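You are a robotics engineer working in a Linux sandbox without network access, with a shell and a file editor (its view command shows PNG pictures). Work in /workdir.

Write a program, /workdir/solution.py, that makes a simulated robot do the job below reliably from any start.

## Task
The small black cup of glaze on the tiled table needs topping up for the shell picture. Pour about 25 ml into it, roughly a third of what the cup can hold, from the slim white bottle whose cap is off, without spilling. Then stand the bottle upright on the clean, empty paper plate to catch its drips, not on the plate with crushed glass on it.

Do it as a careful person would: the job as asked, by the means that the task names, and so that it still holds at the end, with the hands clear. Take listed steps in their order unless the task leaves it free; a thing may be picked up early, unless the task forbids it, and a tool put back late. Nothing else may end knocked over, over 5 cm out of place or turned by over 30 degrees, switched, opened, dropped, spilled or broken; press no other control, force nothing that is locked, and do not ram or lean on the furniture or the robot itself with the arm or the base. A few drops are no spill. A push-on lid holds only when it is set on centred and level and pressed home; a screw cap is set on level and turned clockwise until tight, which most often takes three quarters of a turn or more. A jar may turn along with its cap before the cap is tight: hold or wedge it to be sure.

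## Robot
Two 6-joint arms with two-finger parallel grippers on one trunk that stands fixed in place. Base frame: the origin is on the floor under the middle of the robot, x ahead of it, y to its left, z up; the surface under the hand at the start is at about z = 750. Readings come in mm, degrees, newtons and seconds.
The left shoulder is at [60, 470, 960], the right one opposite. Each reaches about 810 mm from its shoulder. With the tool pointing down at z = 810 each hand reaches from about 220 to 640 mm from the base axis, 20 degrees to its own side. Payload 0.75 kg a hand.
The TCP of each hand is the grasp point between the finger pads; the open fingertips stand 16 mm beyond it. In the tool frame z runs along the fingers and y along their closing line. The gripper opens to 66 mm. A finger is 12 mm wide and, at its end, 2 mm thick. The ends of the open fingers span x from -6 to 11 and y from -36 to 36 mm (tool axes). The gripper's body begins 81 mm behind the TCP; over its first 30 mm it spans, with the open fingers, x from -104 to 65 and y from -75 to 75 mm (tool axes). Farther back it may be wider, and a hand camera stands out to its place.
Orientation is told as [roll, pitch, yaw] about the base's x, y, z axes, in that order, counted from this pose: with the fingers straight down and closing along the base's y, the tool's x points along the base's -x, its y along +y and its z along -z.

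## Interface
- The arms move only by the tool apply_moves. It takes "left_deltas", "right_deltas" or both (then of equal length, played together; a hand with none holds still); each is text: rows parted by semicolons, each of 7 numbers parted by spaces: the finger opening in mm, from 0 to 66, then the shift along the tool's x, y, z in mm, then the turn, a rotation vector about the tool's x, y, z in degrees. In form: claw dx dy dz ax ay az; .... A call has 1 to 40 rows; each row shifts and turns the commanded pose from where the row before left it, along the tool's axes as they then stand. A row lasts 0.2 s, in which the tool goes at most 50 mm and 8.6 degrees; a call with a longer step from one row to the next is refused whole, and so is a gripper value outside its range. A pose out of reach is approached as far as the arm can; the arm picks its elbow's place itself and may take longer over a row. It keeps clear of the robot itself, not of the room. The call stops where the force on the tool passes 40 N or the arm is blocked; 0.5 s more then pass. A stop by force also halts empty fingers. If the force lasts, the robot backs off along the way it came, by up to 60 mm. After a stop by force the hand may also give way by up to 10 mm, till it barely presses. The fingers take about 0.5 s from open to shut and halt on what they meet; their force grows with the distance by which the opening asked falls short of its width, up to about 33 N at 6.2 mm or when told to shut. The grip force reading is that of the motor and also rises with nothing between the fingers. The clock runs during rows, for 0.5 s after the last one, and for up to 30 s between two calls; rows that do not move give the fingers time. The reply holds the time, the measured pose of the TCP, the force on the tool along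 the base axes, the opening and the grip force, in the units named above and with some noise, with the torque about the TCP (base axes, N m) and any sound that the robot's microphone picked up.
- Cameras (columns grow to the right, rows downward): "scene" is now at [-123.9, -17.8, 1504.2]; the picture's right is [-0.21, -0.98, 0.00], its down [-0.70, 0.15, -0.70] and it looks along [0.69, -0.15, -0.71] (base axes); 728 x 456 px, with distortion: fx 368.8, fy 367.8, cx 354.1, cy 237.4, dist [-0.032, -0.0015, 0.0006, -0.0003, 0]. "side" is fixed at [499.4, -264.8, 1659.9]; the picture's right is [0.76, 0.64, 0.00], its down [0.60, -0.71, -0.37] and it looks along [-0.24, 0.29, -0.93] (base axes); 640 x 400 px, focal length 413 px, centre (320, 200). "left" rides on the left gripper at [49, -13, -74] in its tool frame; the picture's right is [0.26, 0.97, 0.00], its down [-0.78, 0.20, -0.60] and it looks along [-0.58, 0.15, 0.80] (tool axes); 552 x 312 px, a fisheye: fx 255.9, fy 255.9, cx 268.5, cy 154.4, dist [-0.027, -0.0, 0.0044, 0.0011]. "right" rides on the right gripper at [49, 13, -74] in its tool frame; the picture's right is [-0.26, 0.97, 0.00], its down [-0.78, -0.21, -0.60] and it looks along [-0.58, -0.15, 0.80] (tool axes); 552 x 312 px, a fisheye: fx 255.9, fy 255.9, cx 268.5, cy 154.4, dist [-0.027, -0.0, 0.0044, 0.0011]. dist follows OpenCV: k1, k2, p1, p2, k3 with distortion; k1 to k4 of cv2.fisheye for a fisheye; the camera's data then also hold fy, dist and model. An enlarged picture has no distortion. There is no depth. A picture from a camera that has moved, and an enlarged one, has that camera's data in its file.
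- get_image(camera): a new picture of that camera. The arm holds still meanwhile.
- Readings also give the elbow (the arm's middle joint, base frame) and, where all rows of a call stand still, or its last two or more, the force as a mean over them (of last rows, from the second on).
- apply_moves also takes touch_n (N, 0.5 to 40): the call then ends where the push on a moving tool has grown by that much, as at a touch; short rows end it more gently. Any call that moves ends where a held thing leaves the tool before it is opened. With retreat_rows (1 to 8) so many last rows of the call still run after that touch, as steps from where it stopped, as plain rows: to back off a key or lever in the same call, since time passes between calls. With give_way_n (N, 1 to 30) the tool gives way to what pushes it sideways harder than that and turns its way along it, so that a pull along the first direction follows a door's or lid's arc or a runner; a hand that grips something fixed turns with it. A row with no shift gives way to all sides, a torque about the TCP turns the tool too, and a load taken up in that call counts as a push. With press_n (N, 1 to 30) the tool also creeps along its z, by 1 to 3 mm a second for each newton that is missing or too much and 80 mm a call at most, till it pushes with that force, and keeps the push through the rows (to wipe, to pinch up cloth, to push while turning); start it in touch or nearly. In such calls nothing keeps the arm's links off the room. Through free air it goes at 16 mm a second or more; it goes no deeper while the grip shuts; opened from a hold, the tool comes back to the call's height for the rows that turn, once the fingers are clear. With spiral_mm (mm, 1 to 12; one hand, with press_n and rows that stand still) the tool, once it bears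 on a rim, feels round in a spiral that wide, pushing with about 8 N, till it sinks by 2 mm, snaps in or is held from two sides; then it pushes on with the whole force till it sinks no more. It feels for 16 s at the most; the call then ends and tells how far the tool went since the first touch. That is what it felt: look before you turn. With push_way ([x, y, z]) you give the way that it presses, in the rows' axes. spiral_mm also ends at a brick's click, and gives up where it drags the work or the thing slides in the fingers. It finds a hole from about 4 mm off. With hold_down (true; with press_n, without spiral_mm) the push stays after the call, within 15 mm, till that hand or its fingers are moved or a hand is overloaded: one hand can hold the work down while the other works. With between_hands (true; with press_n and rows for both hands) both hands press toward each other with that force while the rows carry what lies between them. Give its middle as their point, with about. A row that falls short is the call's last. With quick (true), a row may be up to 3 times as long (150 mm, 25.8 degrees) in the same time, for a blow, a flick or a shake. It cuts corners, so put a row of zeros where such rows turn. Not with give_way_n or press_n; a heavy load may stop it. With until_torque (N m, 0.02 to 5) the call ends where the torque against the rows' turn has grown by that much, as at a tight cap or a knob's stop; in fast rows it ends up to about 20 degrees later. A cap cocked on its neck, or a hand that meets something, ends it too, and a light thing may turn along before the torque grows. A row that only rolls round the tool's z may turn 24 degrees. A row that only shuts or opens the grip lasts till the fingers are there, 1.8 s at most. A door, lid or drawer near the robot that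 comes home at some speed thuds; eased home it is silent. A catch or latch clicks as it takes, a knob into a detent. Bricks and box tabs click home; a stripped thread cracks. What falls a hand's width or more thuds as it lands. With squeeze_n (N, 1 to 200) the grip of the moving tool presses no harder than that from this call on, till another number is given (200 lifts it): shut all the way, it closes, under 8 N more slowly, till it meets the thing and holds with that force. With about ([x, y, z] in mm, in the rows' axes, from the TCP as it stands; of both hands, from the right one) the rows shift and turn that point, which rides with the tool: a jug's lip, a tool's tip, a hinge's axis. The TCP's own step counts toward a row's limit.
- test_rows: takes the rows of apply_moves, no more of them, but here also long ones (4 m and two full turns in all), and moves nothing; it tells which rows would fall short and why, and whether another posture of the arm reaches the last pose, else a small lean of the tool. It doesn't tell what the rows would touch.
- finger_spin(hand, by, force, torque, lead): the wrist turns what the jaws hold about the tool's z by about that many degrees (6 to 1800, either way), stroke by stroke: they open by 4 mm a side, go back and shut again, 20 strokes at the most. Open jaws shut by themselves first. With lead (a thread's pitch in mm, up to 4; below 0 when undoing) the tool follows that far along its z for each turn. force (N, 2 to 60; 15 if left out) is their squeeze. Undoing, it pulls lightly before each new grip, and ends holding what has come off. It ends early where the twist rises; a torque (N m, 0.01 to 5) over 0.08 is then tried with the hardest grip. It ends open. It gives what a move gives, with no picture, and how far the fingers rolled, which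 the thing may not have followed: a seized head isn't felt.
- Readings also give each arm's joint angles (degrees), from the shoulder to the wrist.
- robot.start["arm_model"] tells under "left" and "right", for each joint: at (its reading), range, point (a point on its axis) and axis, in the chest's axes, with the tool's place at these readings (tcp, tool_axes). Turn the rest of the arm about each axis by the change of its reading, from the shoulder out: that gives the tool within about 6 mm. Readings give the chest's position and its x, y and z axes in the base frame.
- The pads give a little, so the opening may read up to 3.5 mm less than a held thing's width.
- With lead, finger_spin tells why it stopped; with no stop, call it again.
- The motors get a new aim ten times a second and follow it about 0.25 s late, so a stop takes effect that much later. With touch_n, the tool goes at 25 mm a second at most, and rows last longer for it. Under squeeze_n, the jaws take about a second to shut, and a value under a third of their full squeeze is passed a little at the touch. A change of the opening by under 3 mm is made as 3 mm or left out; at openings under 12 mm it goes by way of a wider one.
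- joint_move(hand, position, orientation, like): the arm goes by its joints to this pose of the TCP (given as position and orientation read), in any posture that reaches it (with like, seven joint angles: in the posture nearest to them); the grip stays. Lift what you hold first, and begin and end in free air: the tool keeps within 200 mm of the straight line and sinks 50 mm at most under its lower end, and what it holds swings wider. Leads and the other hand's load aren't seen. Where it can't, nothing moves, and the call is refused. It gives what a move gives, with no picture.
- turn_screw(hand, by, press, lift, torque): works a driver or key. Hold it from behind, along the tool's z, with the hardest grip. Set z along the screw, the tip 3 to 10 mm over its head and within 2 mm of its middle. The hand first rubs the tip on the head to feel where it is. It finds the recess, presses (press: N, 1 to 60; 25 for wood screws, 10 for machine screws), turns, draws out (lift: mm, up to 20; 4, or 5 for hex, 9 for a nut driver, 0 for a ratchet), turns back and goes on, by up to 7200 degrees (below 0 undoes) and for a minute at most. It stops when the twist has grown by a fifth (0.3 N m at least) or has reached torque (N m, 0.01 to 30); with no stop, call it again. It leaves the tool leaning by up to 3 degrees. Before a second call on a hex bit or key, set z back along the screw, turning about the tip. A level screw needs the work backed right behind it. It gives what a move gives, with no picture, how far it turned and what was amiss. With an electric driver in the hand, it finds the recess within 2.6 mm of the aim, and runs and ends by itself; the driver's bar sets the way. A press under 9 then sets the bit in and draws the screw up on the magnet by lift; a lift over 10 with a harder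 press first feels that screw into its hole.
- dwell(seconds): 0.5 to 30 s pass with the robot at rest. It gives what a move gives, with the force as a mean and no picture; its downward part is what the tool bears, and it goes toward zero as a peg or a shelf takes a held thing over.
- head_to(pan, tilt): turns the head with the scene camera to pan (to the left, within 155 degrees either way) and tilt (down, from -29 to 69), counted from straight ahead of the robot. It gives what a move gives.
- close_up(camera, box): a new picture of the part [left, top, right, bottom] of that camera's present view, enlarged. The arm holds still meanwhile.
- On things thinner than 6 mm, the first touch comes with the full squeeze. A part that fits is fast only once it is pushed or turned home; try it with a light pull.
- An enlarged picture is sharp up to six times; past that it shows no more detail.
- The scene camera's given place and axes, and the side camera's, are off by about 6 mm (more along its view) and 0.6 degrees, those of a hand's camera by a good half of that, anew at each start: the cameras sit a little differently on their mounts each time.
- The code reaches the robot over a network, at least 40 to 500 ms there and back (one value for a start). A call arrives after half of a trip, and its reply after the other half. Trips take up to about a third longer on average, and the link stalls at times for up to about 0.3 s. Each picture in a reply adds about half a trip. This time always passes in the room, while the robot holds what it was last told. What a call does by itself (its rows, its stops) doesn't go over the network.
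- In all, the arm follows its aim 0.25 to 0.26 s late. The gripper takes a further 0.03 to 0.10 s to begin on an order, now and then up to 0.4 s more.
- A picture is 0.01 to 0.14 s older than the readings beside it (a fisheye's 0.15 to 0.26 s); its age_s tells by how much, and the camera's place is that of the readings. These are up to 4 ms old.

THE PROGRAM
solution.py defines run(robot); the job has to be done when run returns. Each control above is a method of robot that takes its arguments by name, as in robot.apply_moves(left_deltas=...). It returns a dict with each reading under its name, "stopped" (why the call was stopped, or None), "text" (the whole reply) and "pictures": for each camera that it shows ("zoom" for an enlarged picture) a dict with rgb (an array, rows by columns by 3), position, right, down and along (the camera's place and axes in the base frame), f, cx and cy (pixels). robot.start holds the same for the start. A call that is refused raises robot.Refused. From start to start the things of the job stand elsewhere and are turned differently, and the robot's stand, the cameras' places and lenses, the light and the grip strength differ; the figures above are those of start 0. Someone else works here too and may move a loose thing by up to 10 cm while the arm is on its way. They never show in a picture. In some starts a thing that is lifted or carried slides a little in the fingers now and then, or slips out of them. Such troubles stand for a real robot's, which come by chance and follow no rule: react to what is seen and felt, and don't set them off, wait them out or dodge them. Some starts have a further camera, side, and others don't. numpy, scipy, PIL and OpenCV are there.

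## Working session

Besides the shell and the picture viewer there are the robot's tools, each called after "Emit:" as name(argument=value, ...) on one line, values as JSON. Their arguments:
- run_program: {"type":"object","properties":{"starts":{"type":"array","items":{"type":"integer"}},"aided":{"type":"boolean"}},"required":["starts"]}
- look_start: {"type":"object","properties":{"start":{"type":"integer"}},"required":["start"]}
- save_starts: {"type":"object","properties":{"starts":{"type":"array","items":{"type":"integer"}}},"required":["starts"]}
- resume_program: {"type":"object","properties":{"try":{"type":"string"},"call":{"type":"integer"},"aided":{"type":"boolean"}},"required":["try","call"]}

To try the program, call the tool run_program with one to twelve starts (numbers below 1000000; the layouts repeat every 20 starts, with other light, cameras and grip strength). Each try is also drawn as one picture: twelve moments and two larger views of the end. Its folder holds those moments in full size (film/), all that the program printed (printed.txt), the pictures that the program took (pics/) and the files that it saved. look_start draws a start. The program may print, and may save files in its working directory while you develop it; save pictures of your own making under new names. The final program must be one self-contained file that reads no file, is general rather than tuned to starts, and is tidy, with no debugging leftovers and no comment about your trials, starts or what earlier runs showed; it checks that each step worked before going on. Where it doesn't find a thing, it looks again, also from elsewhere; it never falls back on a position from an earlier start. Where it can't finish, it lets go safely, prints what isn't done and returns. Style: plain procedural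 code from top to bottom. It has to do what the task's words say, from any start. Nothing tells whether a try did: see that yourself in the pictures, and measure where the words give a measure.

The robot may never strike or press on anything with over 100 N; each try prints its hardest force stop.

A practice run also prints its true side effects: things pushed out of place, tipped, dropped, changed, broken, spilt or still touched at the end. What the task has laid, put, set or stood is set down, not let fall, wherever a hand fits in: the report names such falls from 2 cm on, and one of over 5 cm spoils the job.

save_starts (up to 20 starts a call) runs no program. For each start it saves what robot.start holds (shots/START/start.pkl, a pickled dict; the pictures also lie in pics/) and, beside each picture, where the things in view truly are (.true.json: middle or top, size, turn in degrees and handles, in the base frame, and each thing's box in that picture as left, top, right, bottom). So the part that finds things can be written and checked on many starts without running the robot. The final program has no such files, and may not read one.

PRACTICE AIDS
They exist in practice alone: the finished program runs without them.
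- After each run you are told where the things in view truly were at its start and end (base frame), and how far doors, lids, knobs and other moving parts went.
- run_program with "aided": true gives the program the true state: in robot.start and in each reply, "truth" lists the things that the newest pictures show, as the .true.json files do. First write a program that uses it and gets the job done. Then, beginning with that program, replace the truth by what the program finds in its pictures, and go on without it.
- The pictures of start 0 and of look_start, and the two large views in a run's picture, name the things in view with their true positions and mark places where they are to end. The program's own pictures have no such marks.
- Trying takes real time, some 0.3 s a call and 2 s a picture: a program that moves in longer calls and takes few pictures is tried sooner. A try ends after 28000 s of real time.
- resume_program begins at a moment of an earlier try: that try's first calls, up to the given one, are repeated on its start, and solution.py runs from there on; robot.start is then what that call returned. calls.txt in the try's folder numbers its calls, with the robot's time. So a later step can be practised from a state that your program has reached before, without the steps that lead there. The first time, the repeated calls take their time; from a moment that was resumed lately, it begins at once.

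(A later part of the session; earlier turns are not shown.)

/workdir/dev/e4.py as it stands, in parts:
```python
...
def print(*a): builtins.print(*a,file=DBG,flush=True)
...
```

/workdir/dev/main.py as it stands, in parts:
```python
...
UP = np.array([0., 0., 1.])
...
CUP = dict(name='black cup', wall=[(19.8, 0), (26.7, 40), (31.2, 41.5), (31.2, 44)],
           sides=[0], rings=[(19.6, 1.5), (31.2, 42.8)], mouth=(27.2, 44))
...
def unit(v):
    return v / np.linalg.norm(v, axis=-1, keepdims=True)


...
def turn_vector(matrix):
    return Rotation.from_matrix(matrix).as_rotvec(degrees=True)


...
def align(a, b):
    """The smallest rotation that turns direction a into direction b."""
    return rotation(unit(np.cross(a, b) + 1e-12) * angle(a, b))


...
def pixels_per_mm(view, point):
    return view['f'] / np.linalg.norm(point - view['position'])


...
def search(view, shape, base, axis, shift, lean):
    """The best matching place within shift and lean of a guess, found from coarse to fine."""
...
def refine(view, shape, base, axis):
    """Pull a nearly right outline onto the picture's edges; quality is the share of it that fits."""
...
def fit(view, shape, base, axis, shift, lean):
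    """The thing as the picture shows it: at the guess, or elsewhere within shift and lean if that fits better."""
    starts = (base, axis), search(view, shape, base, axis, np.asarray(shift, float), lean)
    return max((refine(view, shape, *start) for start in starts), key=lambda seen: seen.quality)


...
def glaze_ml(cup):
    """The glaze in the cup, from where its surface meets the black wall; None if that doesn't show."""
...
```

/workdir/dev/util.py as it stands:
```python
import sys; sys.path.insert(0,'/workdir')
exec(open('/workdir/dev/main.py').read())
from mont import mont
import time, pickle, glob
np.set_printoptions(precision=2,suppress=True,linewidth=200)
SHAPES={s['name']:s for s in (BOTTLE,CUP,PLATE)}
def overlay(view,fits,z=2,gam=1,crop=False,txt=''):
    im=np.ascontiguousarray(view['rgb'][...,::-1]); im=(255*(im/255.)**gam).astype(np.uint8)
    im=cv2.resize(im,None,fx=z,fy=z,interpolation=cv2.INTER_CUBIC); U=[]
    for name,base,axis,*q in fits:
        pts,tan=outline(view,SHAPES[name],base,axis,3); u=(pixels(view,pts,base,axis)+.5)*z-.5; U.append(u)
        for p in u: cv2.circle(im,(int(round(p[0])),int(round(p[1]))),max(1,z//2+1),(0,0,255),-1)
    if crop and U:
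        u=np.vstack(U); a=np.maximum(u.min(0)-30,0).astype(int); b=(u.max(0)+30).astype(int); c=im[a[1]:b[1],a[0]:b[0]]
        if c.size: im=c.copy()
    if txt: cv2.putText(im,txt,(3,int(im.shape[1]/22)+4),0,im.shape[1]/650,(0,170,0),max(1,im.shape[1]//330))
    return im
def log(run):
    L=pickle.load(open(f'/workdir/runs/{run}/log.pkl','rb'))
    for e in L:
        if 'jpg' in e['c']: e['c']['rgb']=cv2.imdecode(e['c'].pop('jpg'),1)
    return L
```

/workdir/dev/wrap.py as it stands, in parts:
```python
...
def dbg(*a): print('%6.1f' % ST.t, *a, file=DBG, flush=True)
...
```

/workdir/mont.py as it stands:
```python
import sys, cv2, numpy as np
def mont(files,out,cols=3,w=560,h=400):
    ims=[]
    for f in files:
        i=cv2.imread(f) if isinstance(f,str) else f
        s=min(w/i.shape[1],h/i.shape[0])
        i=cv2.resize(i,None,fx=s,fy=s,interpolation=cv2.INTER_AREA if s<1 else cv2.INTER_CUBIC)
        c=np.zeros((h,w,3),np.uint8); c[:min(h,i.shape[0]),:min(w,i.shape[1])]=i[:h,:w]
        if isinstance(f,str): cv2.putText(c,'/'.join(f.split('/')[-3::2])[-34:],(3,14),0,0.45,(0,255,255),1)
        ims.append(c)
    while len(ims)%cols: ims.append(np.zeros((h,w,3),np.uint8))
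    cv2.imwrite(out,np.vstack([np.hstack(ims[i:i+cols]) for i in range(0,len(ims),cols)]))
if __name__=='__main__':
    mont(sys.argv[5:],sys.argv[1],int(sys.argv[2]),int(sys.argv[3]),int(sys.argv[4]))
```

View /workdir/pics/a.png

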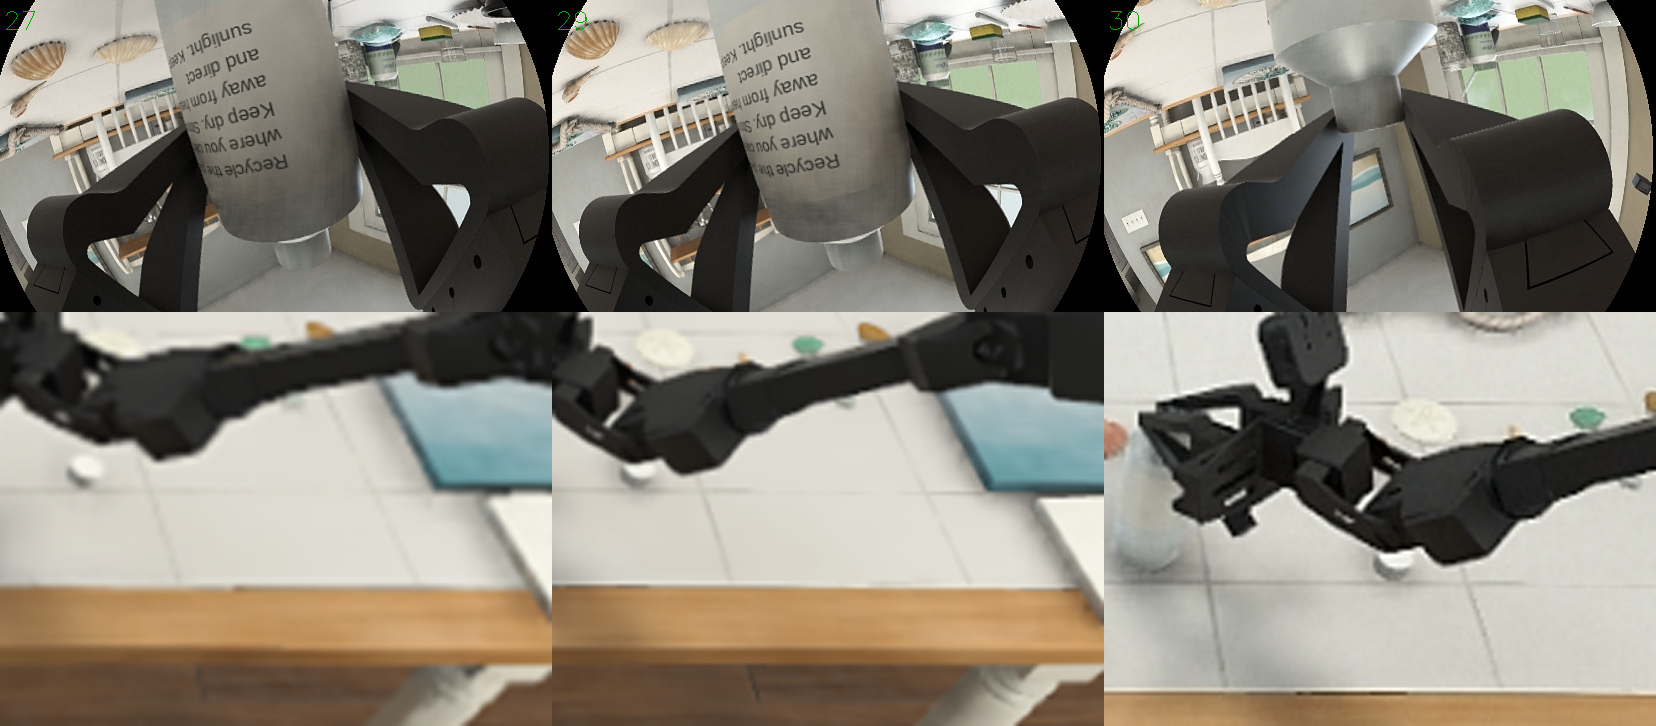

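```bash
cd /workdir && for r in 126 122; do echo $r; grep -v "  move\|GRIP" runs/016_start$r/dbg.txt | awk '/>> pour$/{c++} c>=1' | head -42 | cut -c1-150; done
```

```text
126
  63.1 >> pour
  63.1 >> find black cup
  63.1   fit #22 scene cup q 0.61 [539.9 -26.1 770.4] tilt 1.8
  63.1 HACK black cup [-78.1 -15.9   0. ]
  78.6 >> pour_in_dips  
  78.6   fit #23 right bottle q 0.46 [544.8 -94.5 908.1] tilt 35.4
  78.6   fit #25 left cup q 0.26 [520.4 -17.8 803.5] tilt 8.0
  78.6   LOOKS WRONG black cup
  78.6   fit #26 scene cup q 0.22 [487.5 -19.9 791.5] tilt 3.1
  78.6   LOOKS WRONG black cup
  78.6   LEVEL False 0.0 first None tilt 35.72 true 0 scene cpu 0.00
  78.6 >> stop_pouring
  88.1   fit #27 right bottle q 0.42 [532.9 -90.2 918.5] tilt 2.8
  92.5 >> pour
  92.5 >> find black cup
  92.5   fit #30 scene cup q 0.43 [543.1 -25.8 766.9] tilt 2.1
 107.3 >> pour_in_dips  
 107.3   fit #31 right bottle q 0.47 [621.8 -84.7 905.4] tilt 35.4
 107.3   fit #33 left cup q 0.36 [537.7 -30.5 790.9] tilt 3.9
 107.3   fit #34 scene cup q 0.66 [543.1 -26.  767.6] tilt 1.1
 107.3   LEVEL True 0.0 first 23.4 tilt 35.68 true 0 left cpu 0.05
 107.3   fit #33 left bottle q 0.49 [602.1 -58.8 893.6] tilt 37.1
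 107.3   fit #34 scene bottle q 0.55 [596.7 -52.4 884.7] tilt 38.0
 107.3   SIGHT True shift [-28.2  32.3 -25.8] turn [-1.6 -4.6 -0.3] rel [ 58.  -27.  132.4] tilt 40.5 lip [ 17.6 -16.  181.4] cpu 1.9
 115.8   fit #36 right bottle q 0.47 [617.9 -70.  911.9] tilt 35.2
 115.8   fit #37 left cup q 0.37 [535.  -33.3 790.9] tilt 3.9
 115.8   fit #38 scene cup q 0.65 [542.2 -26.  768.4] tilt 1.2
 115.8   LEVEL True -0.3 first 23.4 tilt 40.36 true 0 left cpu 0.08
 115.8   fit #37 left bottle q 0.49 [597.3 -43.1 901.2] tilt 37.2
 115.8   fit #38 scene bottle q 0.51 [592.3 -38.  893. ] tilt 38.3
 115.8   SIGHT True shift [-26.3  32.6 -26.3] turn [-1.4 -4.8 -0.1] rel [ 56.3 -12.  138.5] tilt 40.5 lip [ 15.7  -1.3 187.5] cpu 1.0
 126.6   DIPPED to 55.33 q7 40.9
 126.6   fit #40 right bottle q 0.47 [621.8 -67.9 893.8] tilt 42.0
 126.6   fit #41 left cup q 0.37 [534.5 -32.7 792.2] tilt 4.7
 126.6   fit #42 scene cup q 0.66 [541.2 -26.  769.4] tilt 1.2
 126.6   LEVEL True -0.5 first 23.4 tilt 47.29 true 0 left cpu 0.08
 126.6   fit #41 left bottle q 0.59 [599.8 -42.2 882.7] tilt 43.5
 126.6   fit #42 scene bottle q 0.66 [601.7 -33.4 873.5] tilt 49.4
 126.6   SIGHT True shift [-27.8  32.6 -24.9] turn [-0.5 -5.2  0.8] rel [ 58.2  -9.3 121.9] tilt 47.5 lip [ 11.4  -0.5 165.5] cpu 0.6
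 136.9   DIPPED to 61.80 q7 30.1
 136.9   fit #44 right bottle q 0.50 [626.  -65.5 866.8] tilt 48.3
 136.9   fit #45 left cup q 0.63 [543.8 -41.6 776.6] tilt 3.4
122
  50.1 >> pour
  50.1 >> find black cup
  50.1   fit #19 scene cup q 0.56 [563.3 -78.7 775.9] tilt 1.8
  50.1 HACK black cup [ 28.8 -78.9   0. ]
  66.9 >> pour_in_dips  
  66.9   fit #20 right bottle q 0.35 [ 647.8 -176.8  907.9] tilt 34.4
  66.9   fit #20 right bottle q 0.42 [ 647.7 -178.3  906.8] tilt 35.1
  66.9   fit #22 left cup q 0.70 [574.  -82.8 768.4] tilt 3.0
  66.9   fit #23 scene cup q 0.26 [ 624.9 -166.5  781.7] tilt 4.1
  66.9   LOOKS WRONG black cup
  66.9   LEVEL True 0.0 first 18.3 tilt 36.01 true 0 left cpu 0.06
  66.9   fit #22 left bottle q 0.29 [ 629.2 -152.8  933.1] tilt 38.7
  66.9   SIGHT False shift [0. 0. 0.] turn [0. 0. 0.] rel [ 49.5 -20.1 155.7] tilt 36.0 lip [ 13.8  -7.4 207.9] cpu 1.0
  66.9 >> stop_pouring
  77.2   fit #25 right bottle q 0.43 [ 634.2 -173.1  911.9] tilt 3.3
  81.6 >> pour
  81.6 >> find black cup
  81.6   fit #28 scene cup q 0.57 [563.6 -78.8 775.5] tilt 1.9
  95.8 >> pour_in_dips  
  95.8   fit #29 right bottle q 0.45 [621.6 -93.  906.1] tilt 34.8
  95.8   fit #31 left cup q 0.42 [569.1 -69.2 784.8] tilt 4.8
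  95.8   fit #32 scene cup q 0.64 [567.1 -79.2 772.4] tilt 1.1
  95.8   LEVEL True 4.4 first 18.3 tilt 35.80 true 0 left cpu 0.07
  95.8   fit #31 left bottle q 0.56 [ 650.9 -103.1  894.7] tilt 38.8
  95.8   fit #32 scene bottle q 0.47 [649.6 -97.2 897.2] tilt 37.8
  95.8   SIGHT True shift [ 33.   -4.  -16.6] turn [-4.7 -0.5 -3.2] rel [ 84.8 -20.1 138.7] tilt 37.6 lip [ 48.1  -5.9 189.8] cpu 2.2
 104.6   fit #34 right bottle q 0.46 [587.1 -90.1 884.8] tilt 33.3
 104.6   fit #35 left cup q 0.42 [569.9 -70.9 782.6] tilt 4.5
 104.6   fit #36 scene cup q 0.65 [565.1 -79.  774.2] tilt 1.3
 104.6   LEVEL True 0.1 first 18.3 tilt 36.17 true 0 left cpu 0.05
 104.6   fit #35 left bottle q 0.66 [ 616.9 -100.5  870.3] tilt 37.3
 104.6   fit #36 scene bottle q 0.47 [612.  -95.3 875.1] tilt 35.4
 104.6   SIGHT True shift [ 31.5  -5.  -17.1] turn [-4.7 -0.4 -3.3] rel [ 48.9 -18.2 117. ] tilt 36.1 lip [ 14.   -3.2 169.1] cpu 0.6
 113.6   DIPPED to 50.20 q7 38.2
 113.6   fit #38 right bottle q 0.46 [592.8 -86.1 908.6] tilt 39.5
 113.6   fit #39 left cup q 0.41 [569.3 -69.1 785.3] tilt 5.2
 113.6   fit #40 scene cup q 0.62 [566.1 -79.  773.5] tilt 1.2
 113.6   LEVEL True 4.6 first 18.3 tilt 42.21 true 0 left cpu 0.08
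 113.6   fit #39 left bottle q 0.60 [622.6 -96.5 895.5] tilt 43.6
 113.6   fit #40 scene bottle q 0.48 [618.7 -91.  900.4] tilt 41.3
 113.6   SIGHT True shift [ 34.5  -4.4 -18. ] turn [-4.8 -0.2 -3.4] rel [ 57.6 -13.9 139.4] tilt 42.1 lip [ 16.8   0.5 187.2] cpu 0.7
 122.9   DIPPED to 57.97 q7 26.5
```

```bash
cd /workdir && grep  "GRIP\|>>\|STOP\|SIGHT" runs/016_start133/dbg.txt | awk '$1>60' | cut -c1-130 | awk '!/GRIP/ || $0!=p; {p=$0}' | awk '$1<250 || $1>380' | head -90
```

```text
  61.5   GRIP [ 2.4  0.  -4.6] pitch 20.9 firm True
  63.4   GRIP [ 2.1  0.  -4.5] pitch 20.8 firm True
  63.4 >> pour
  63.4 >> find black cup
  77.0 >> pour_in_dips  
  77.0   GRIP [ 7.1  0.  -3.2] pitch 22.5 firm True
  77.0   SIGHT True shift [21.1 30.   0.7] turn [-1.5 -1.6 -1. ] rel [ 61.2  33.3 157.5] tilt 37.7 lip [ 22.3  39.8 208.5] cpu 1.0
  83.2   GRIP [ 9.9  0.  -1.9] pitch 26.5 firm True
  83.2   SIGHT True shift [21.2 27.8 -3.1] turn [-1.3 -1.6 -0.8] rel [ 55.2  -5.5 123.5] tilt 36.0 lip [ 17.3  -2.9 175.6] cpu 0.3
  90.6   GRIP [10.4  0.  -1.7] pitch 26.6 firm True
  90.6   SIGHT True shift [21.3 27.7 -1.8] turn [-1.3 -1.7 -0.8] rel [ 55.7  -2.1 138.3] tilt 41.6 lip [ 12.9  -0.7 186.5] cpu 0.3
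  98.2   GRIP [12.8  0.  -0.6] pitch 29.8 firm True
  98.2   SIGHT True shift [20.6 28.4 -2.9] turn [-1.6 -1.7 -1.2] rel [ 62.8   5.8 127.1] tilt 48.1 lip [ 15.    1.7 170.2] cpu 0.4
 106.6   GRIP [12.4  0.  -0. ] pitch 29.8 firm True
 106.6   SIGHT True shift [19.2 27.8 -4.9] turn [-1.8 -1.5 -1.3] rel [64.5 10.  97. ] tilt 54.4 lip [ 12.3   4.2 134.5] cpu 0.3
 114.0   GRIP [12.9  0.  -0.4] pitch 29.8 firm True
 114.0   SIGHT True shift [18.5 28.2 -4.8] turn [-1.9 -1.3 -1.4] rel [63.7 13.3 93.5] tilt 60.3 lip [  8.2   5.2 125.4] cpu 0.4
 121.5   GRIP [12.9  0.  -0.5] pitch 29.8 firm True
 121.5   SIGHT True shift [19.6 26.7 -6.9] turn [-1.7 -1.6 -1.2] rel [64.8 12.  85.6] tilt 63.9 lip [  7.8   2.1 113.9] cpu 0.3
 128.6   GRIP [12.7  0.  -0.3] pitch 29.8 firm True
 128.6   SIGHT True shift [19.  27.5 -6.3] turn [-1.8 -1.5 -1.5] rel [65.2 13.2 87.4] tilt 66.4 lip [  7.1   2.4 113.2] cpu 0.4
 136.1   GRIP [12.9  0.  -0.6] pitch 29.9 firm True
 136.1   SIGHT True shift [18.6 27.6 -6.5] turn [-1.9 -1.4 -1.5] rel [65.8 15.  85.8] tilt 68.2 lip [  7.    3.6 109.7] cpu 0.4
 143.3   GRIP [12.8  0.  -0.1] pitch 29.9 firm False
 143.3 >> stop_pouring
 152.8   GRIP [12.1  0.  -0.2] pitch 29.9 firm True
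 156.7 >> pour
 156.7 >> find black cup
 168.2 >> pour_in_dips  
 168.2   GRIP [12.8  0.  -0.2] pitch 30.0 firm True
 168.2   SIGHT True shift [ 26.9 -13.4 -17.6] turn [-3.7 -0.7 -2.7] rel [ 70.2   4.3 136.3] tilt 35.5 lip [ 32.7   5.6 188.8] cpu 
 175.1   GRIP [12.6  0.  -0.2] pitch 29.8 firm True
 175.1   SIGHT True shift [ 28.3 -12.7 -14.3] turn [-3.9 -1.  -2.8] rel [ 53.9  -1.3 131.3] tilt 34.5 lip [ 17.5   1.  184.5] cpu 
 183.0   GRIP [12.5  0.  -0.6] pitch 29.9 firm True
 183.0   SIGHT True shift [ 23.5 -10.4  -2.4] turn [-2.2 -1.5 -1.4] rel [ 49.6   2.2 153.5] tilt 40.8 lip [  7.4   1.  202.3] cpu 
 191.4   GRIP [12.9  0.  -0.2] pitch 29.9 firm False
 191.4 >> stop_pouring
 197.5   GRIP [15.4  0.   1.8] pitch 31.5 firm False
 201.5 >> put_back
 208.1 >> lower_until_it_stands
 216.7 >> back_off
 221.2 >> withdraw
 225.6 >> pick_up
 225.6 >> hover_behind
 225.6 >> find open glaze bottle
 230.7 >> find open glaze bottle
 234.5 >> reach_for 
 248.3   GRIP [ 1.  0. -4.] pitch 20.1 firm True
 386.2   GRIP [ 6.8  0.  -2. ] pitch 24.4 firm True
 390.2 >> stand_on_plate
 390.2 >> find clean paper plate
 390.2 >> hover_over 
 396.6   GRIP [12.6  0.   0.7] pitch 26.1 firm False
 398.4   GRIP [16.3  0.   2.6] pitch 26.9 firm False
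 398.4 >> withdraw
 406.5 >> put_back
 415.5 >> lower_until_it_stands
 422.7 >> back_off
 427.2 >> withdraw
 431.3 >> pick_up
 431.3 >> hover_behind
 431.3 >> find open glaze bottle
 436.8 >> find open glaze bottle
 441.1 >> reach_for 
 454.9   GRIP [ 1.3  0.  -4.1] pitch 20.1 firm True
 458.3   GRIP [ 1.1  0.  -4.1] pitch 20.3 firm True
 460.3   GRIP [ 1.3  0.  -4.1] pitch 20.4 firm True
 462.4   GRIP [ 1.3  0.  -3.9] pitch 20.4 firm True
 462.4 >> stand_on_plate
 462.4 >> find clean paper plate
 462.4 >> hover_over 
 470.6   GRIP [ 0.9  0.  -3.8] pitch 20.2 firm True
 472.4   GRIP [ 0.9  0.  -3.8] pitch 20.1 firm True
 472.4   SIGHT True shift [ 23.4 -11.   -5.1] turn [-1.8 -0.2 -0. ] rel [  8.8   4.4 115.6] tilt 1.8 lip [  8.4   6.4 180.1] cpu 1
 475.7   GRIP [ 1.  0. -4.] pitch 20.1 firm True
 475.7   SIGHT True shift [ 22.6 -10.4  -6.4] turn [-2.  -0.1 -0. ] rel [-0.3  1.1 98.8] tilt 0.3 lip [ -0.6   1.2 163.3] cpu 0.3
 477.9   GRIP [ 1.   0.  -3.8] pitch 20.0 firm True
 477.9   SIGHT True shift [ 22.6 -10.4  -7.2] turn [-2.2 -0.1 -0. ] rel [-0.9  0.1 83.4] tilt 0.4 lip [ -0.7   0.4 147.9] cpu 0.3
 477.9 >> lower_until_it_stands
 490.3 >> back_off
 494.8 >> withdraw
 502.1 >> find open glaze bottle
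```

```bash
cd /workdir && cat > /tmp/s.py <<'EOF'
exec(open('/workdir/dev/util.py').read())
import re
np.set_printoptions(precision=1)
num=lambda s:[float(x) for x in re.findall(r'-?\d+\.\d*',s)]
for run in sorted(glob.glob('/workdir/runs/01[3456]*')):
    T=open(run+'/dbg.txt').read().split('\n')
    for i,l in enumerate(T):
        if '>> lower_until' in l:
            j=i-1
            while 'move' not in T[j]: j-=1
            rows=[T[j]]
            for m in T[i+1:]:
                if 'DOWN' in m: break
                if 'move' in m: rows.append(m)
            z=np.array([num(r.split('lag')[0])[3] for r in rows]); s=np.array([num(r.split('lag')[1])[2] for r in rows])
            print(run[-12:],' '.join('%.0f'%x for x in s),'| dz',' '.join('%.0f'%x for x in -np.diff(z)))
print()
for run in sorted(glob.glob('/workdir/runs/01[356]*')):
    L=pickle.load(open(run+'/log.pkl','rb')); T=open(run+'/dbg.txt').read().split('\n')
    e=[e for e in L if 'note_grip' in e['where'] and 'check_grip' not in e['where']][0]
    f=max(e['fits'],key=lambda f:f[3]); t=turn_vector(align(f[2],UP))
    def after(key,pat):
        i=[k for k,l in enumerate(T) if key in l]
        if not i: return None
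        for l in T[i[0]:]:
            if re.search(pat,l): return np.array(num(l.split('turn')[1])[:3])
    print(run[-12:],t,'sight',after('>> pour_in','SIGHT True'),'hover',after('>> hover_over','SIGHT True'))
EOF
python /tmp/s.py
```

```text
/013_start12 14 10 6 2 14 | dz 0 0 -0 0
/013_start13 10 10 11 10 6 2 11 | dz 4 4 3 -0 -0 0
/013_start14 9 10 14 13 9 6 2 14 | dz 5 8 3 1 0 0 -0
/013_start16 7 8 8 9 9 7 3 -1 9 | dz 5 4 5 4 2 0 -0 -0
/013_start17 8 5 1 -3 8 | dz 1 -0 -0 0
/013_start18 14 14 15 12 8 4 15 | dz 3 6 1 0 0 0
/013_start19 6 9 7 3 -1 10 | dz 7 2 0 -0 0
/013_start23 3 2 3 2 3 3 3 0 -3 -7 3 | dz 3 5 3 4 4 4 2 0 0 -0
/014_start24 10 10 10 10 10 5 1 -2 10 | dz 4 4 4 4 -0 -0 0 0
/014_start24 9 8 8 7 6 2 -2 9 | dz 4 3 3 2 -0 0 -0
/014_start26 13 11 10 10 9 5 0 13 | dz 2 3 4 3 -0 -0 0
/014_start26 3 6 8 6 2 -1 -5 7 | dz 7 6 3 -0 0 -0 -0
/014_start30 14 14 15 16 12 8 5 16 | dz 4 5 4 1 -0 0 -0
015_start100 15 16 14 15 13 9 5 16 | dz 4 2 5 2 0 -0 -0
015_start101 10 15 12 8 4 15 | dz 9 1 0 -0 -0
015_start102 12 8 3 -1 12 | dz -0 -0 0 -0
015_start103 10 4 4 -0 10 | dz -1 3 0 -0
015_start103 12 12 10 12 12 12 10 13 11 7 3 13 | dz 4 2 6 5 3 2 6 2 0 -0 0
015_start104 16 14 14 14 10 6 16 | dz 2 4 4 -0 -0 0
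015_start106 17 17 12 17 13 16 16 14 17 13 11 8 17 | dz 4 -1 9 -0 8 4 2 6 1 2 0 0
015_start107 16 16 16 16 14 14 13 9 5 16 | dz 4 4 4 2 4 2 0 -0 -0
015_start109 11 7 10 10 6 1 11 | dz 0 7 4 -0 -0 0
016_start122 10 10 12 11 7 3 12 | dz 4 6 3 -0 -0 0
016_start124 10 9 5 1 -3 10 | dz 3 0 -0 -0 0
016_start124 -39 -43 -42 -44 -48 -52 -39 | dz 1 5 1 0 0 -0
016_start125 13 14 14 14 14 14 11 7 3 14 | dz 5 4 4 4 4 1 0 -0 0
016_start126 9 10 11 8 4 -0 12 | dz 5 6 0 -0 -0 0
016_start126 5 6 6 7 6 2 -2 7 | dz 5 4 5 2 0 0 -0
016_start128 15 14 14 14 14 14 14 10 6 2 15 | dz 3 4 3 4 4 4 -0 0 0 -0
016_start133 4 4 4 1 -3 -7 5 | dz 4 5 0 -0 -0 0
016_start133 5 6 1 -2 -6 6 | dz 4 -0 0 0 0
016_start133 12 13 14 12 14 10 6 2 14 | dz 5 4 2 6 1 -0 0 0

/013_start12 [-3.5 -5.6  0. ] sight [ 1.7 -1.9  1.5] hover [-0.2 -1.7 -0. ]
/013_start13 [-3.2  0.4  0. ] sight [-1.1 -0.9 -0.7] hover [-0.1 -0.  -0. ]
/013_start14 [1.2 1.5 0. ] sight [-0.7  2.  -0.8] hover [ 0.4  1.5 -0. ]
/013_start16 [-0.7 -1.5  0. ] sight [ 2.3 -1.6  1.8] hover [ 0.4 -1.3 -0. ]
/013_start17 [ 0.2 -1.   0. ] sight [-0.1  0.2 -0.1] hover [-0.6  0.5 -0. ]
/013_start18 [-0.1 -1.6  0. ] sight [-0.1 -0.9  0. ] hover [ 1.1 -0.6  0. ]
/013_start19 [-0.1 -0.2  0. ] sight [0.9 0.4 0.6] hover [0.4 0.7 0. ]
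/013_start23 [ 0.8 -0.2  0. ] sight [1.9 1.1 1.1] hover [ 0.5  0.  -0. ]
015_start100 [-1.8 -0.6  0. ] sight [ 1.2 -2.3  1.1] hover [-1.8 -2.4 -0. ]
015_start101 [1.3 3.2 0. ] sight [-0.5  3.5 -0.8] hover [0.8 2.7 0. ]
015_start102 [-2.3  4.4  0. ] sight [-4.  -0.4 -2.6] hover [-2.7 -0.6  0. ]
015_start103 [1.  0.2 0. ] sight [1.9 0.8 1.3] hover [-0.2  0.5  0. ]
015_start104 [0.8 2.1 0. ] sight [-0.8  6.1 -1.4] hover [1.2 4.9 0. ]
015_start106 [-2.5 -2.3  0. ] sight [ 1.  -3.3  1.1] hover [-3.7 -3.8 -0. ]
015_start107 [-1.3 -2.5  0. ] sight [-0.1 -0.6  0. ] hover [-0.1 -1.6  0. ]
015_start109 [-2.8 -1.3  0. ] sight [-1.   0.4 -0.8] hover [0.4 0.1 0. ]
016_start122 [-3.7  2.6  0. ] sight [-4.7 -0.5 -3.2] hover [-2.5  0.4 -0. ]
016_start124 [2.8 4.  0. ] sight None hover None
016_start125 [-3.4 -3.6  0. ] sight [-1.2 -6.5  0.2] hover [-1.4 -6.5  0.1]
016_start126 [-1.9 -2.6  0. ] sight [-1.6 -4.6 -0.3] hover [ 2.1 -0.8  0.1]
016_start128 [-6.  -1.7  0. ] sight [-1.8 -5.4 -0.4] hover [-3.5 -5.3  0.1]
016_start133 [-3.1  1.5  0. ] sight [-1.5 -1.6 -1. ] hover [-1.8 -0.2 -0. ]
```

```bash
cd /workdir && cat > /tmp/v.py <<'EOF'
exec(open('/workdir/dev/util.py').read())
ims=[]
for run,idx in (('016_start126',33),('016_start126',45),('016_start122',31),('015_start103',None),('015_start107',None),('016_start133',None)):
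    L=log(run)
    e=L[idx] if idx else [e for e in L if 'watch_cup' in e['where'] and e['cam']=='left' and e['fits']][0]
    f=[f for f in e['fits'] if 'cup' in f[0]]
    ims.append(cv2.resize(overlay(e['c'],f,z=4,gam=.6,crop=True,txt=run[-3:]+' %.2f'%f[0][3]),(480,480)))
    print(run,e['c']['rgb'].shape,pixels_per_mm(e['c'],f[0][1]),np.linalg.norm(f[0][1]-e['c']['position']))
cv2.imwrite('/workdir/pics/a.png',np.vstack([np.hstack(ims[i:i+3]) for i in range(0,6,3)]))
EOF
python /tmp/v.py
```

```text
016_start126 (552, 552, 3) 0.6430389001510028 364.05262565768106
016_start126 (552, 552, 3) 1.198336474762505 381.1116573836344
016_start122 (552, 552, 3) 0.7463036167959222 406.93893633245943
015_start103 (552, 552, 3) 1.5498108786019127 451.9906329680189
015_start107 (552, 552, 3) 1.5656280247531023 357.6200675689205
016_start133 (552, 552, 3) 0.6046752461471483 398.8918043807332
```

View /workdir/pics/a.png

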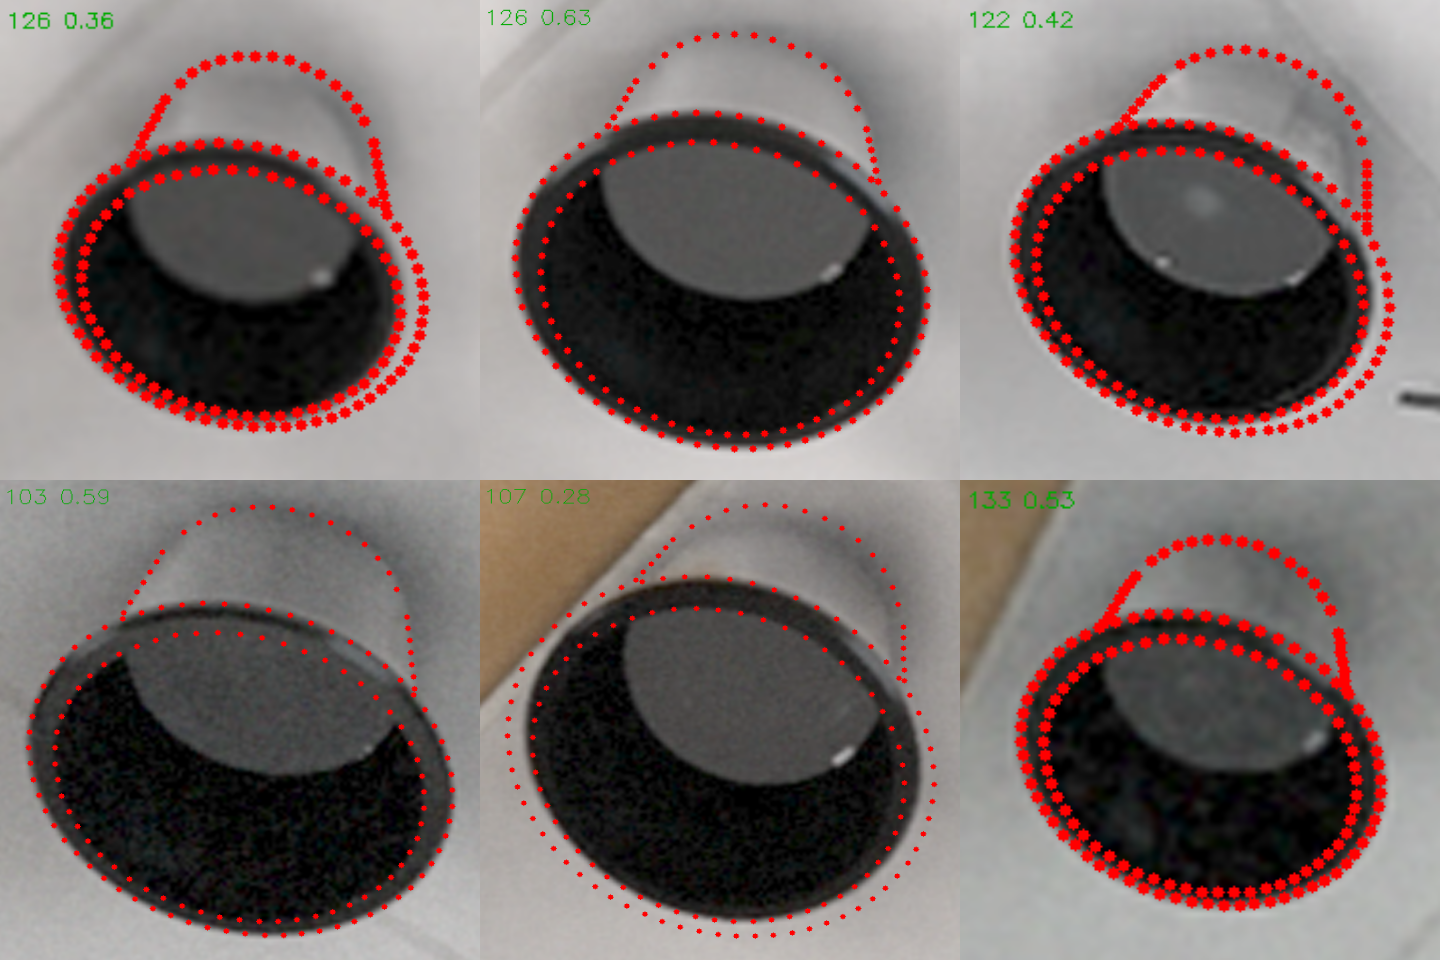

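```bash
cd /workdir && cat > dev/cuptest.py <<'EOF'
exec(open('/workdir/dev/util.py').read())
from multiprocessing import Pool
import zlib
def farther(seen, ks):
    ray = seen.base + CUP['mouth'][1] * seen.axis - seen.view['position']
    return max([seen] + [refine(seen.view, CUP, seen.base + k * ray, seen.axis) for k in ks], key=lambda s: s.quality)
def job(run):
    cv2.setNumThreads(1)
    L=log(run); out=[]
    rnd=np.random.default_rng(zlib.crc32(run.encode()))
    for cam in ('left','scene'):
        W=[i for i,e in enumerate(L) if 'watch_cup' in e['where'] and e['cam']==cam and e['fits'] and 'cup' in e['fits'][0][0]]
        if len(W)<4: continue
        W=[i for i in W if np.linalg.norm(L[i]['c']['position']-L[W[-1]]['c']['position'])<3]
        ref=L[W[-1]]['fits'][0]; v=L[W[0]]['c']
        R=[e for e in L[W[0]:W[0]+4] if 'read_level' in e['where'] and e['cam']==cam]
        for k in range(4):
            d=unit(rnd.normal(size=3))*(35 if cam=='left' else 15)
            ax=unit(ref[2]+np.cross(ref[2],unit(rnd.normal(size=3)))*np.radians(4.5 if cam=='left' else 1))
            s=fit(v,CUP,ref[1]+d,ax,*((50,7) if cam=='left' else (20,2))); s2=farther(s,(0.07,0.14))
            row=[run,cam,ref[3]]+[x for t in (s,s2) for x in (np.linalg.norm(t.base-ref[1]),t.quality)]
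            if R:
                a=refine(R[0]['c'],CUP,s.base,s.axis); b=farther(refine(R[0]['c'],CUP,s2.base,s2.axis),(0.07,))
                row+=[glaze_ml(a) or -1,glaze_ml(b) or -1,b.quality]
            out.append(row)
    return out
runs=[r.split('/')[-1] for r in sorted(glob.glob('/workdir/runs/01[456]*'))]
with Pool(2) as p: R=sum(p.map(job,runs),[])
for r in R:
    if r[3]>8 or r[5]>8 or (len(r)>7 and (abs(r[8]-18.3)>1 or abs(r[7]-18.3)>1)): print(r[0],r[1],np.array(r[2:]))
print(len(R), 'levels', np.percentile([r[8] for r in R if len(r)>7],[0,10,50,90,100]), 'q', np.percentile([r[9] for r in R if len(r)>7],[0,10,50,90,100]))
EOF
OMP_NUM_THREADS=1 timeout 570 python dev/cuptest.py
```

```text
014_start24 left [ 0.59 16.86  0.33  0.46  0.71 21.45 18.44  0.66]
015_start100 left [ 0.58 10.72  0.36 10.72  0.36 18.54 18.54  0.56]
015_start103 left [ 0.44 13.99  0.28  2.05  0.29 21.02 19.42  0.32]
015_start103 scene [ 0.47 28.91  0.38  5.38  0.44]
015_start107 left [ 0.52 15.68  0.29  0.36  0.56 21.45 18.46  0.55]
015_start107 left [ 0.52 15.5   0.29  0.36  0.56 21.44 18.45  0.55]
015_start107 left [ 0.52  8.89  0.32  0.37  0.55 18.45 18.45  0.55]
016_start122 left [ 0.54 10.78  0.41 10.78  0.41 18.36 18.36  0.6 ]
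016_start126 left [ 0.53 10.29  0.34  3.1   0.6  18.72 18.72  0.67]
016_start126 left [ 0.53 16.75  0.38  3.06  0.6  23.49 18.72  0.67]
016_start126 left [ 0.53 10.11  0.34  3.12  0.6  18.72 18.72  0.67]
016_start133 left [ 0.52  9.37  0.34  1.09  0.61 18.37 18.36  0.59]
016_start133 scene [ 0.58 31.32  0.39  6.5   0.68]
128 levels [18.3  18.33 18.44 18.63 19.42] q [0.32 0.55 0.62 0.69 0.7 ]
```

```bash
cd /workdir && grep -H "DOWN" runs/01[1234]*/dbg.txt | cut -c6-120; awk '/>> hover_over/{c=1} c' runs/013_start12/dbg.txt | grep -v "fit #" | cut -c1-210 | head -24;  awk '/>> hover_over/{c=1} c' runs/015_start102/dbg.txt | grep -v "fit #" | cut -c1-180 | head -22
```

```text
011_start1/dbg.txt: 219.4   DOWN True (array([381., 227., 817.]), 1, [751.0, 883.0]) (array([393., 244., 758.]), 0,
011_start3/dbg.txt: 249.8   DOWN True (array([356., 136., 817.]), 0, [751.0, 882.0]) (array([355., 136., 758.]), 0,
011_start4/dbg.txt: 312.1   DOWN True (array([440., 190., 817.]), 0, [751.0, 882.0]) (array([458., 229., 758.]), 0,
011_start7/dbg.txt: 375.9   DOWN True (array([496.,  80., 816.]), 0, [751.0, 882.0]) (array([490.,  80., 758.]), 0,
012_start10/dbg.txt: 221.2   DOWN True (array([375., 137., 817.]), 1, [751.0, 883.0]) (array([376., 137., 758.]), 0
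012_start11/dbg.txt: 299.8   DOWN True (array([359., 129., 817.]), 0, [751.0, 882.0]) (array([363., 129., 758.]), 0
012_start15/dbg.txt: 278.6   DOWN True (array([438.,  80., 817.]), 0, [751.0, 882.0]) (array([440.,  80., 758.]), 0
012_start2/dbg.txt: 274.1   DOWN True (array([458., 114., 817.]), 0, [751.0, 882.0]) (array([449., 113., 758.]), 0,
012_start5/dbg.txt: 275.8   DOWN True (array([439., 130., 818.]), 3, [750.0, 885.0]) (array([440., 132., 758.]), 0,
012_start6/dbg.txt: 305.0   DOWN True (array([453., 172., 817.]), 0, [751.0, 882.0]) (array([478., 208., 758.]), 0,
012_start8/dbg.txt: 274.4   DOWN True (array([440.,  81., 817.]), 0, [751.0, 882.0]) (array([440.,  80., 758.]), 0,
012_start9/dbg.txt: 289.1   DOWN True (array([397., 207., 825.]), 0, [760.0, 891.0]) (array([416., 238., 758.]), 0,
013_start12/dbg.txt: 218.1   DOWN True (array([396., 197., 816.]), 0, [751.0, 882.0]) (array([400., 217., 758.]), 0
013_start13/dbg.txt: 214.4   DOWN True (array([366., 136., 817.]), 0, [751.0, 882.0]) (array([367., 132., 758.]), 0
013_start14/dbg.txt: 253.2   DOWN True (array([389., 125., 816.]), 0, [751.0, 882.0]) (array([391., 124., 758.]), 0
013_start16/dbg.txt: 213.4   DOWN True (array([395.,  95., 817.]), 0, [751.0, 882.0]) (array([398.,  96., 758.]), 0
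013_start17/dbg.txt: 216.3   DOWN True (array([397., 118., 817.]), 0, [751.0, 882.0]) (array([390., 115., 758.]), 0
013_start18/dbg.txt: 233.9   DOWN True (array([401., 139., 817.]), 0, [751.0, 882.0]) (array([395., 136., 758.]), 0
013_start19/dbg.txt: 201.5   DOWN True (array([381.,  78., 816.]), 0, [751.0, 882.0]) (array([375.,  78., 758.]), 0
013_start23/dbg.txt: 278.3   DOWN True (array([349., 136., 817.]), 0, [751.0, 882.0]) (array([355., 136., 758.]), 0
014_start24/dbg.txt: 279.6   DOWN True (array([537.,  69., 817.]), 4, [749.0, 884.0]) (array([458., 229., 758.]), 0
014_start24/dbg.txt: 367.3   DOWN True (array([463., 228., 817.]), 1, [751.0, 883.0]) (array([458., 229., 758.]), 0
014_start26/dbg.txt: 243.1   DOWN True (array([434.,  35., 817.]), 4, [749.0, 884.0]) (array([478., 208., 758.]), 0
014_start26/dbg.txt: 340.7   DOWN True (array([480., 208., 816.]), 0, [751.0, 882.0]) (array([478., 208., 758.]), 0
014_start30/dbg.txt: 283.9   DOWN True (array([381., 139., 817.]), 1, [751.0, 882.0]) (array([376., 137., 758.]), 0
 192.8 >> hover_over 
 201.7   move right [398.7 213.4 935.2] lag [ 0.5  0.4 16.9] [ 1.4 -0.7 -0.2] q [  59.8   58.4    0.    44.  -118.   -16.7  113. ] F [ -9.9 -14.4   6.5] w 46.7 32.5
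 203.2   move right [398.2 214.2 892.6] lag [ 0.4 -0.8 10.5] [ 0.8 -0.5 -0. ] q [  59.9   62.3    0.    44.8 -101.1  -14.9   96.2] F [-0.4 -0.8  4. ] w 46.7 32.3
 203.2   GRIP [-0.7 -0.  -5.2] pitch 19.7 firm True
 203.2   SIGHT True shift [1.8 1.5 9.7] turn [-0.2 -1.7 -0. ] rel [ -7.3 -16.8 134.2] tilt 1.8 lip [ -9.3 -17.  198.7] relerr [-7.3 -2.8 14.2] true tilt 2 foot 803.0 cpu 1.4
 207.4   move right [394.2 207.1 855.1] lag [ 0.7 -0.2 10.3] [ 0.8 -0.1  0.1] q [ 59.7  64.    0.   48.5 -83.3 -15.4  78.8] F [-0.8  0.2  3.6] w 46.7 32.2
 207.4   GRIP [-0.9 -0.  -5.5] pitch 19.7 firm True
 207.4   SIGHT True shift [1.7 0.4 9.9] turn [-0.3 -1.8 -0. ] rel [-11.9 -25.4  97.2] tilt 0.4 lip [-12.4 -25.3 161.7] relerr [-6.9 -4.4 14.2] true tilt 1 foot 767.0 cpu 0.5
 210.3   move right [394.4 207.2 839. ] lag [ 0.9  1.8 13.7] [ 1.3 -0.4  0.3] q [ 59.7  66.    0.   47.3 -82.3 -15.4  78.2] F [ -8.1 -14.7  11.7] w 46.7 32.0
 210.3   GRIP [-1.2 -0.  -5.2] pitch 19.7 firm True
 210.3   SIGHT True shift [ 2.   0.  10.2] turn [-0.3 -1.9 -0. ] rel [-11.3 -25.3  81.6] tilt 0.5 lip [-11.2 -24.8 146.1] relerr [-6.3 -4.3 14.6] true tilt 1 foot 751.0 cpu 0.4
 210.3 >> lower_until_it_stands
 213.5   move right [394.9 207.7 838.8] lag [0.4 1.3 9.9] [ 0.8 -0.3  0.4] q [ 59.7  66.3   0.   47.1 -79.9 -15.5  75.9] F [-2.4 -5.   7.1] w 46.7 32.5
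 215.0   move right [395.3 207.9 838.7] lag [0.  1.1 6. ] [ 0.4 -0.4  0.5] q [ 59.7  66.4   0.   47.1 -78.6 -15.6  74.8] F [ -5.6 -11.9  12.7] w 46.7 32.1
 216.4   move right [395.7 208.8 838.8] lag [-0.4  0.2  1.9] [ 0.1 -0.4  0.6] q [ 59.7  66.7   0.   46.7 -78.  -15.6  74.4] F [ -6.7 -12.2  15.3] w 46.7 32.6
 218.1   move right [395.7 208.7 838.7] lag [-0.4  0.3 13.8] [ 0.6 -0.6  0.4] q [ 59.7  66.7   0.   46.5 -80.6 -15.6  77. ] F [ 4.1  9.5 -3.4] w 46.7 32.1
 218.1   DOWN True (array([396., 197., 816.]), 0, [751.0, 882.0]) (array([400., 217., 758.]), 0, [750.0, 767.0])
 218.1 >> back_off
 220.0   move right [394.1 207.4 835.1] lag [ 1.2  1.6 17.4] [ 1.3 -0.5  0. ] q [ 59.6  66.6   0.   46.8 -82.6 -15.8  78.5] F [-1.1  1.7 -1. ] w 65.7 0.0
 222.8   move right [377.4 142.2 863. ] lag [ 2.3  2.5 37.3] [ 2.9 -1.6 -0.1] q [ 57.5  49.4   0.   75.6 -58.1 -21.   51.7] F [10.4 18.8 -9.4] w 65.7 0.0
 222.8 >> withdraw_right
 224.5   move right [380.7 142.4 928.4] lag [-1.   2.3 41.6] [ 3.3 -1.9  0.2] q [ 58.   42.2   0.   74.3 -83.5 -15.3  77.3] F [ 1.1 -1.5 -7.6] w 65.7 0.1
 231.0   move right [ 450.  -439.   958.9] lag [ 0.  -1.  11.1] [ 0.3 -1.7 -0.1] q [ -5.8  -6.9   0.  147.6 -39.3 -33.8  25.7] F [13.9  0.7 -6. ] w 65.7 0.1
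 231.0 >> find open glaze bottle
 203.9 >> hover_over 
 212.2   move right [464.  113.7 938.7] lag [ 2.4  2.5 17.1] [ 1.4 -0.7 -0.4] q [ 51.2  44.9   0.   69.2 -78.7 -15.1  71. ] F [ -9.2 -13.5   6.3] w 47.6 28.8
 212.2   GRIP [ 2.6  0.  -4.5] pitch 21.5 firm True
 214.2   move right [465.6 114.5 889.3] lag [ 1.2  3.9 16.4] [ 1.5 -0.9  0.1] q [ 51.2  49.9   0.   68.8 -67.  -15.7  60.4] F [ -8.1 -13.5   7.7] w 47.6 28.4
 214.2   GRIP [ 2.5 -0.  -4.3] pitch 21.3 firm True
 214.2   SIGHT True shift [15.9 -4.3  5.6] turn [-2.7 -0.6  0. ] rel [ 17.3  -6.4 123.6] tilt 3.0 lip [ 16.9  -3.1 188. ] cpu 1.1
 218.2   move right [449.6 121.9 868.9] lag [-0.   1.8  8.6] [ 1.1 -0.2  0.2] q [ 52.7  52.1   0.   71.3 -45.2 -20.   39.7] F [2.2 2.  3. ] w 47.6 28.6
 218.2   GRIP [ 2.5 -0.  -4.3] pitch 21.4 firm True
 218.2   SIGHT True shift [11.5 -3.9 -0.8] turn [-3.5 -0.1  0. ] rel [-3.1  2.4 96.6] tilt 0.4 lip [ -3.3   2.7 161.1] cpu 0.3
 220.9   move right [447.9 120.9 854.8] lag [ 4.8  0.3 11.6] [ 1.  -0.6 -0.3] q [ 52.5  53.6   0.   71.4 -44.4 -21.8  39.1] F [-1.7 -1.7  4.5] w 47.6 28.8
 220.9   GRIP [ 2.3  0.  -4.5] pitch 21.4 firm True
 220.9   SIGHT True shift [12.5 -3.8 -1.3] turn [-3.8  0.1  0. ] rel [-4.1  1.4 82.3] tilt 0.7 lip [ -3.4   1.7 146.8] cpu 0.4
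 220.9 >> lower_until_it_stands
 224.3   move right [448.3 120.8 854.8] lag [4.4 0.4 7.6] [ 0.9 -0.5 -0.4] q [ 52.4  53.7   0.   71.4 -44.  -22.2  38.6] F [ -6.3 -10.    8.3] w 47.6 28.6
 225.8   move right [448.9 121.  855.2] lag [3.8 0.2 3.2] [ 0.5 -0.2 -0.4] q [ 52.4  53.9   0.   71.3 -43.3 -22.7  37.7] F [-6.  -7.8  9.5] w 47.6 28.6
 227.3   move right [449.9 122.1 855. ] lag [ 2.8 -0.9 -0.6] [ 0.1 -0.1 -0.4] q [ 52.4  54.3   0.   70.9 -42.8 -22.9  37.3] F [-10.  -13.7  11.4] w 47.6 28.4
 229.0   move right [449.6 122.  855. ] lag [ 3.1 -0.8 11.6] [ 0.4 -0.2 -0.6] q [ 52.3  54.2   0.   70.8 -44.1 -22.7  38.5] F [ 5.6 10.3 -1.9] w 47.6 28.8
 229.0   DOWN True None None
 229.0 >> back_off
 230.9   move right [449.8 120.4 852.3] lag [ 2.9  0.8 14.3] [ 0.7 -0.4 -0.3] q [ 52.3  54.2   0.   71.1 -43.7 -22.4  38.2] F [ 3.2  5.3 -0.1] w 65.5 0.2
 233.8   move right [424.9  58.2 879.1] lag [ 2.9  0.9 33.1] [ 2.2 -1.6 -0.1] q [ 50.1  40.5   0.   92.1 -39.8 -27.4  32.5] F [10.6 15.2 -9.5] w 65.5 0.0
 233.8 >> withdraw
```

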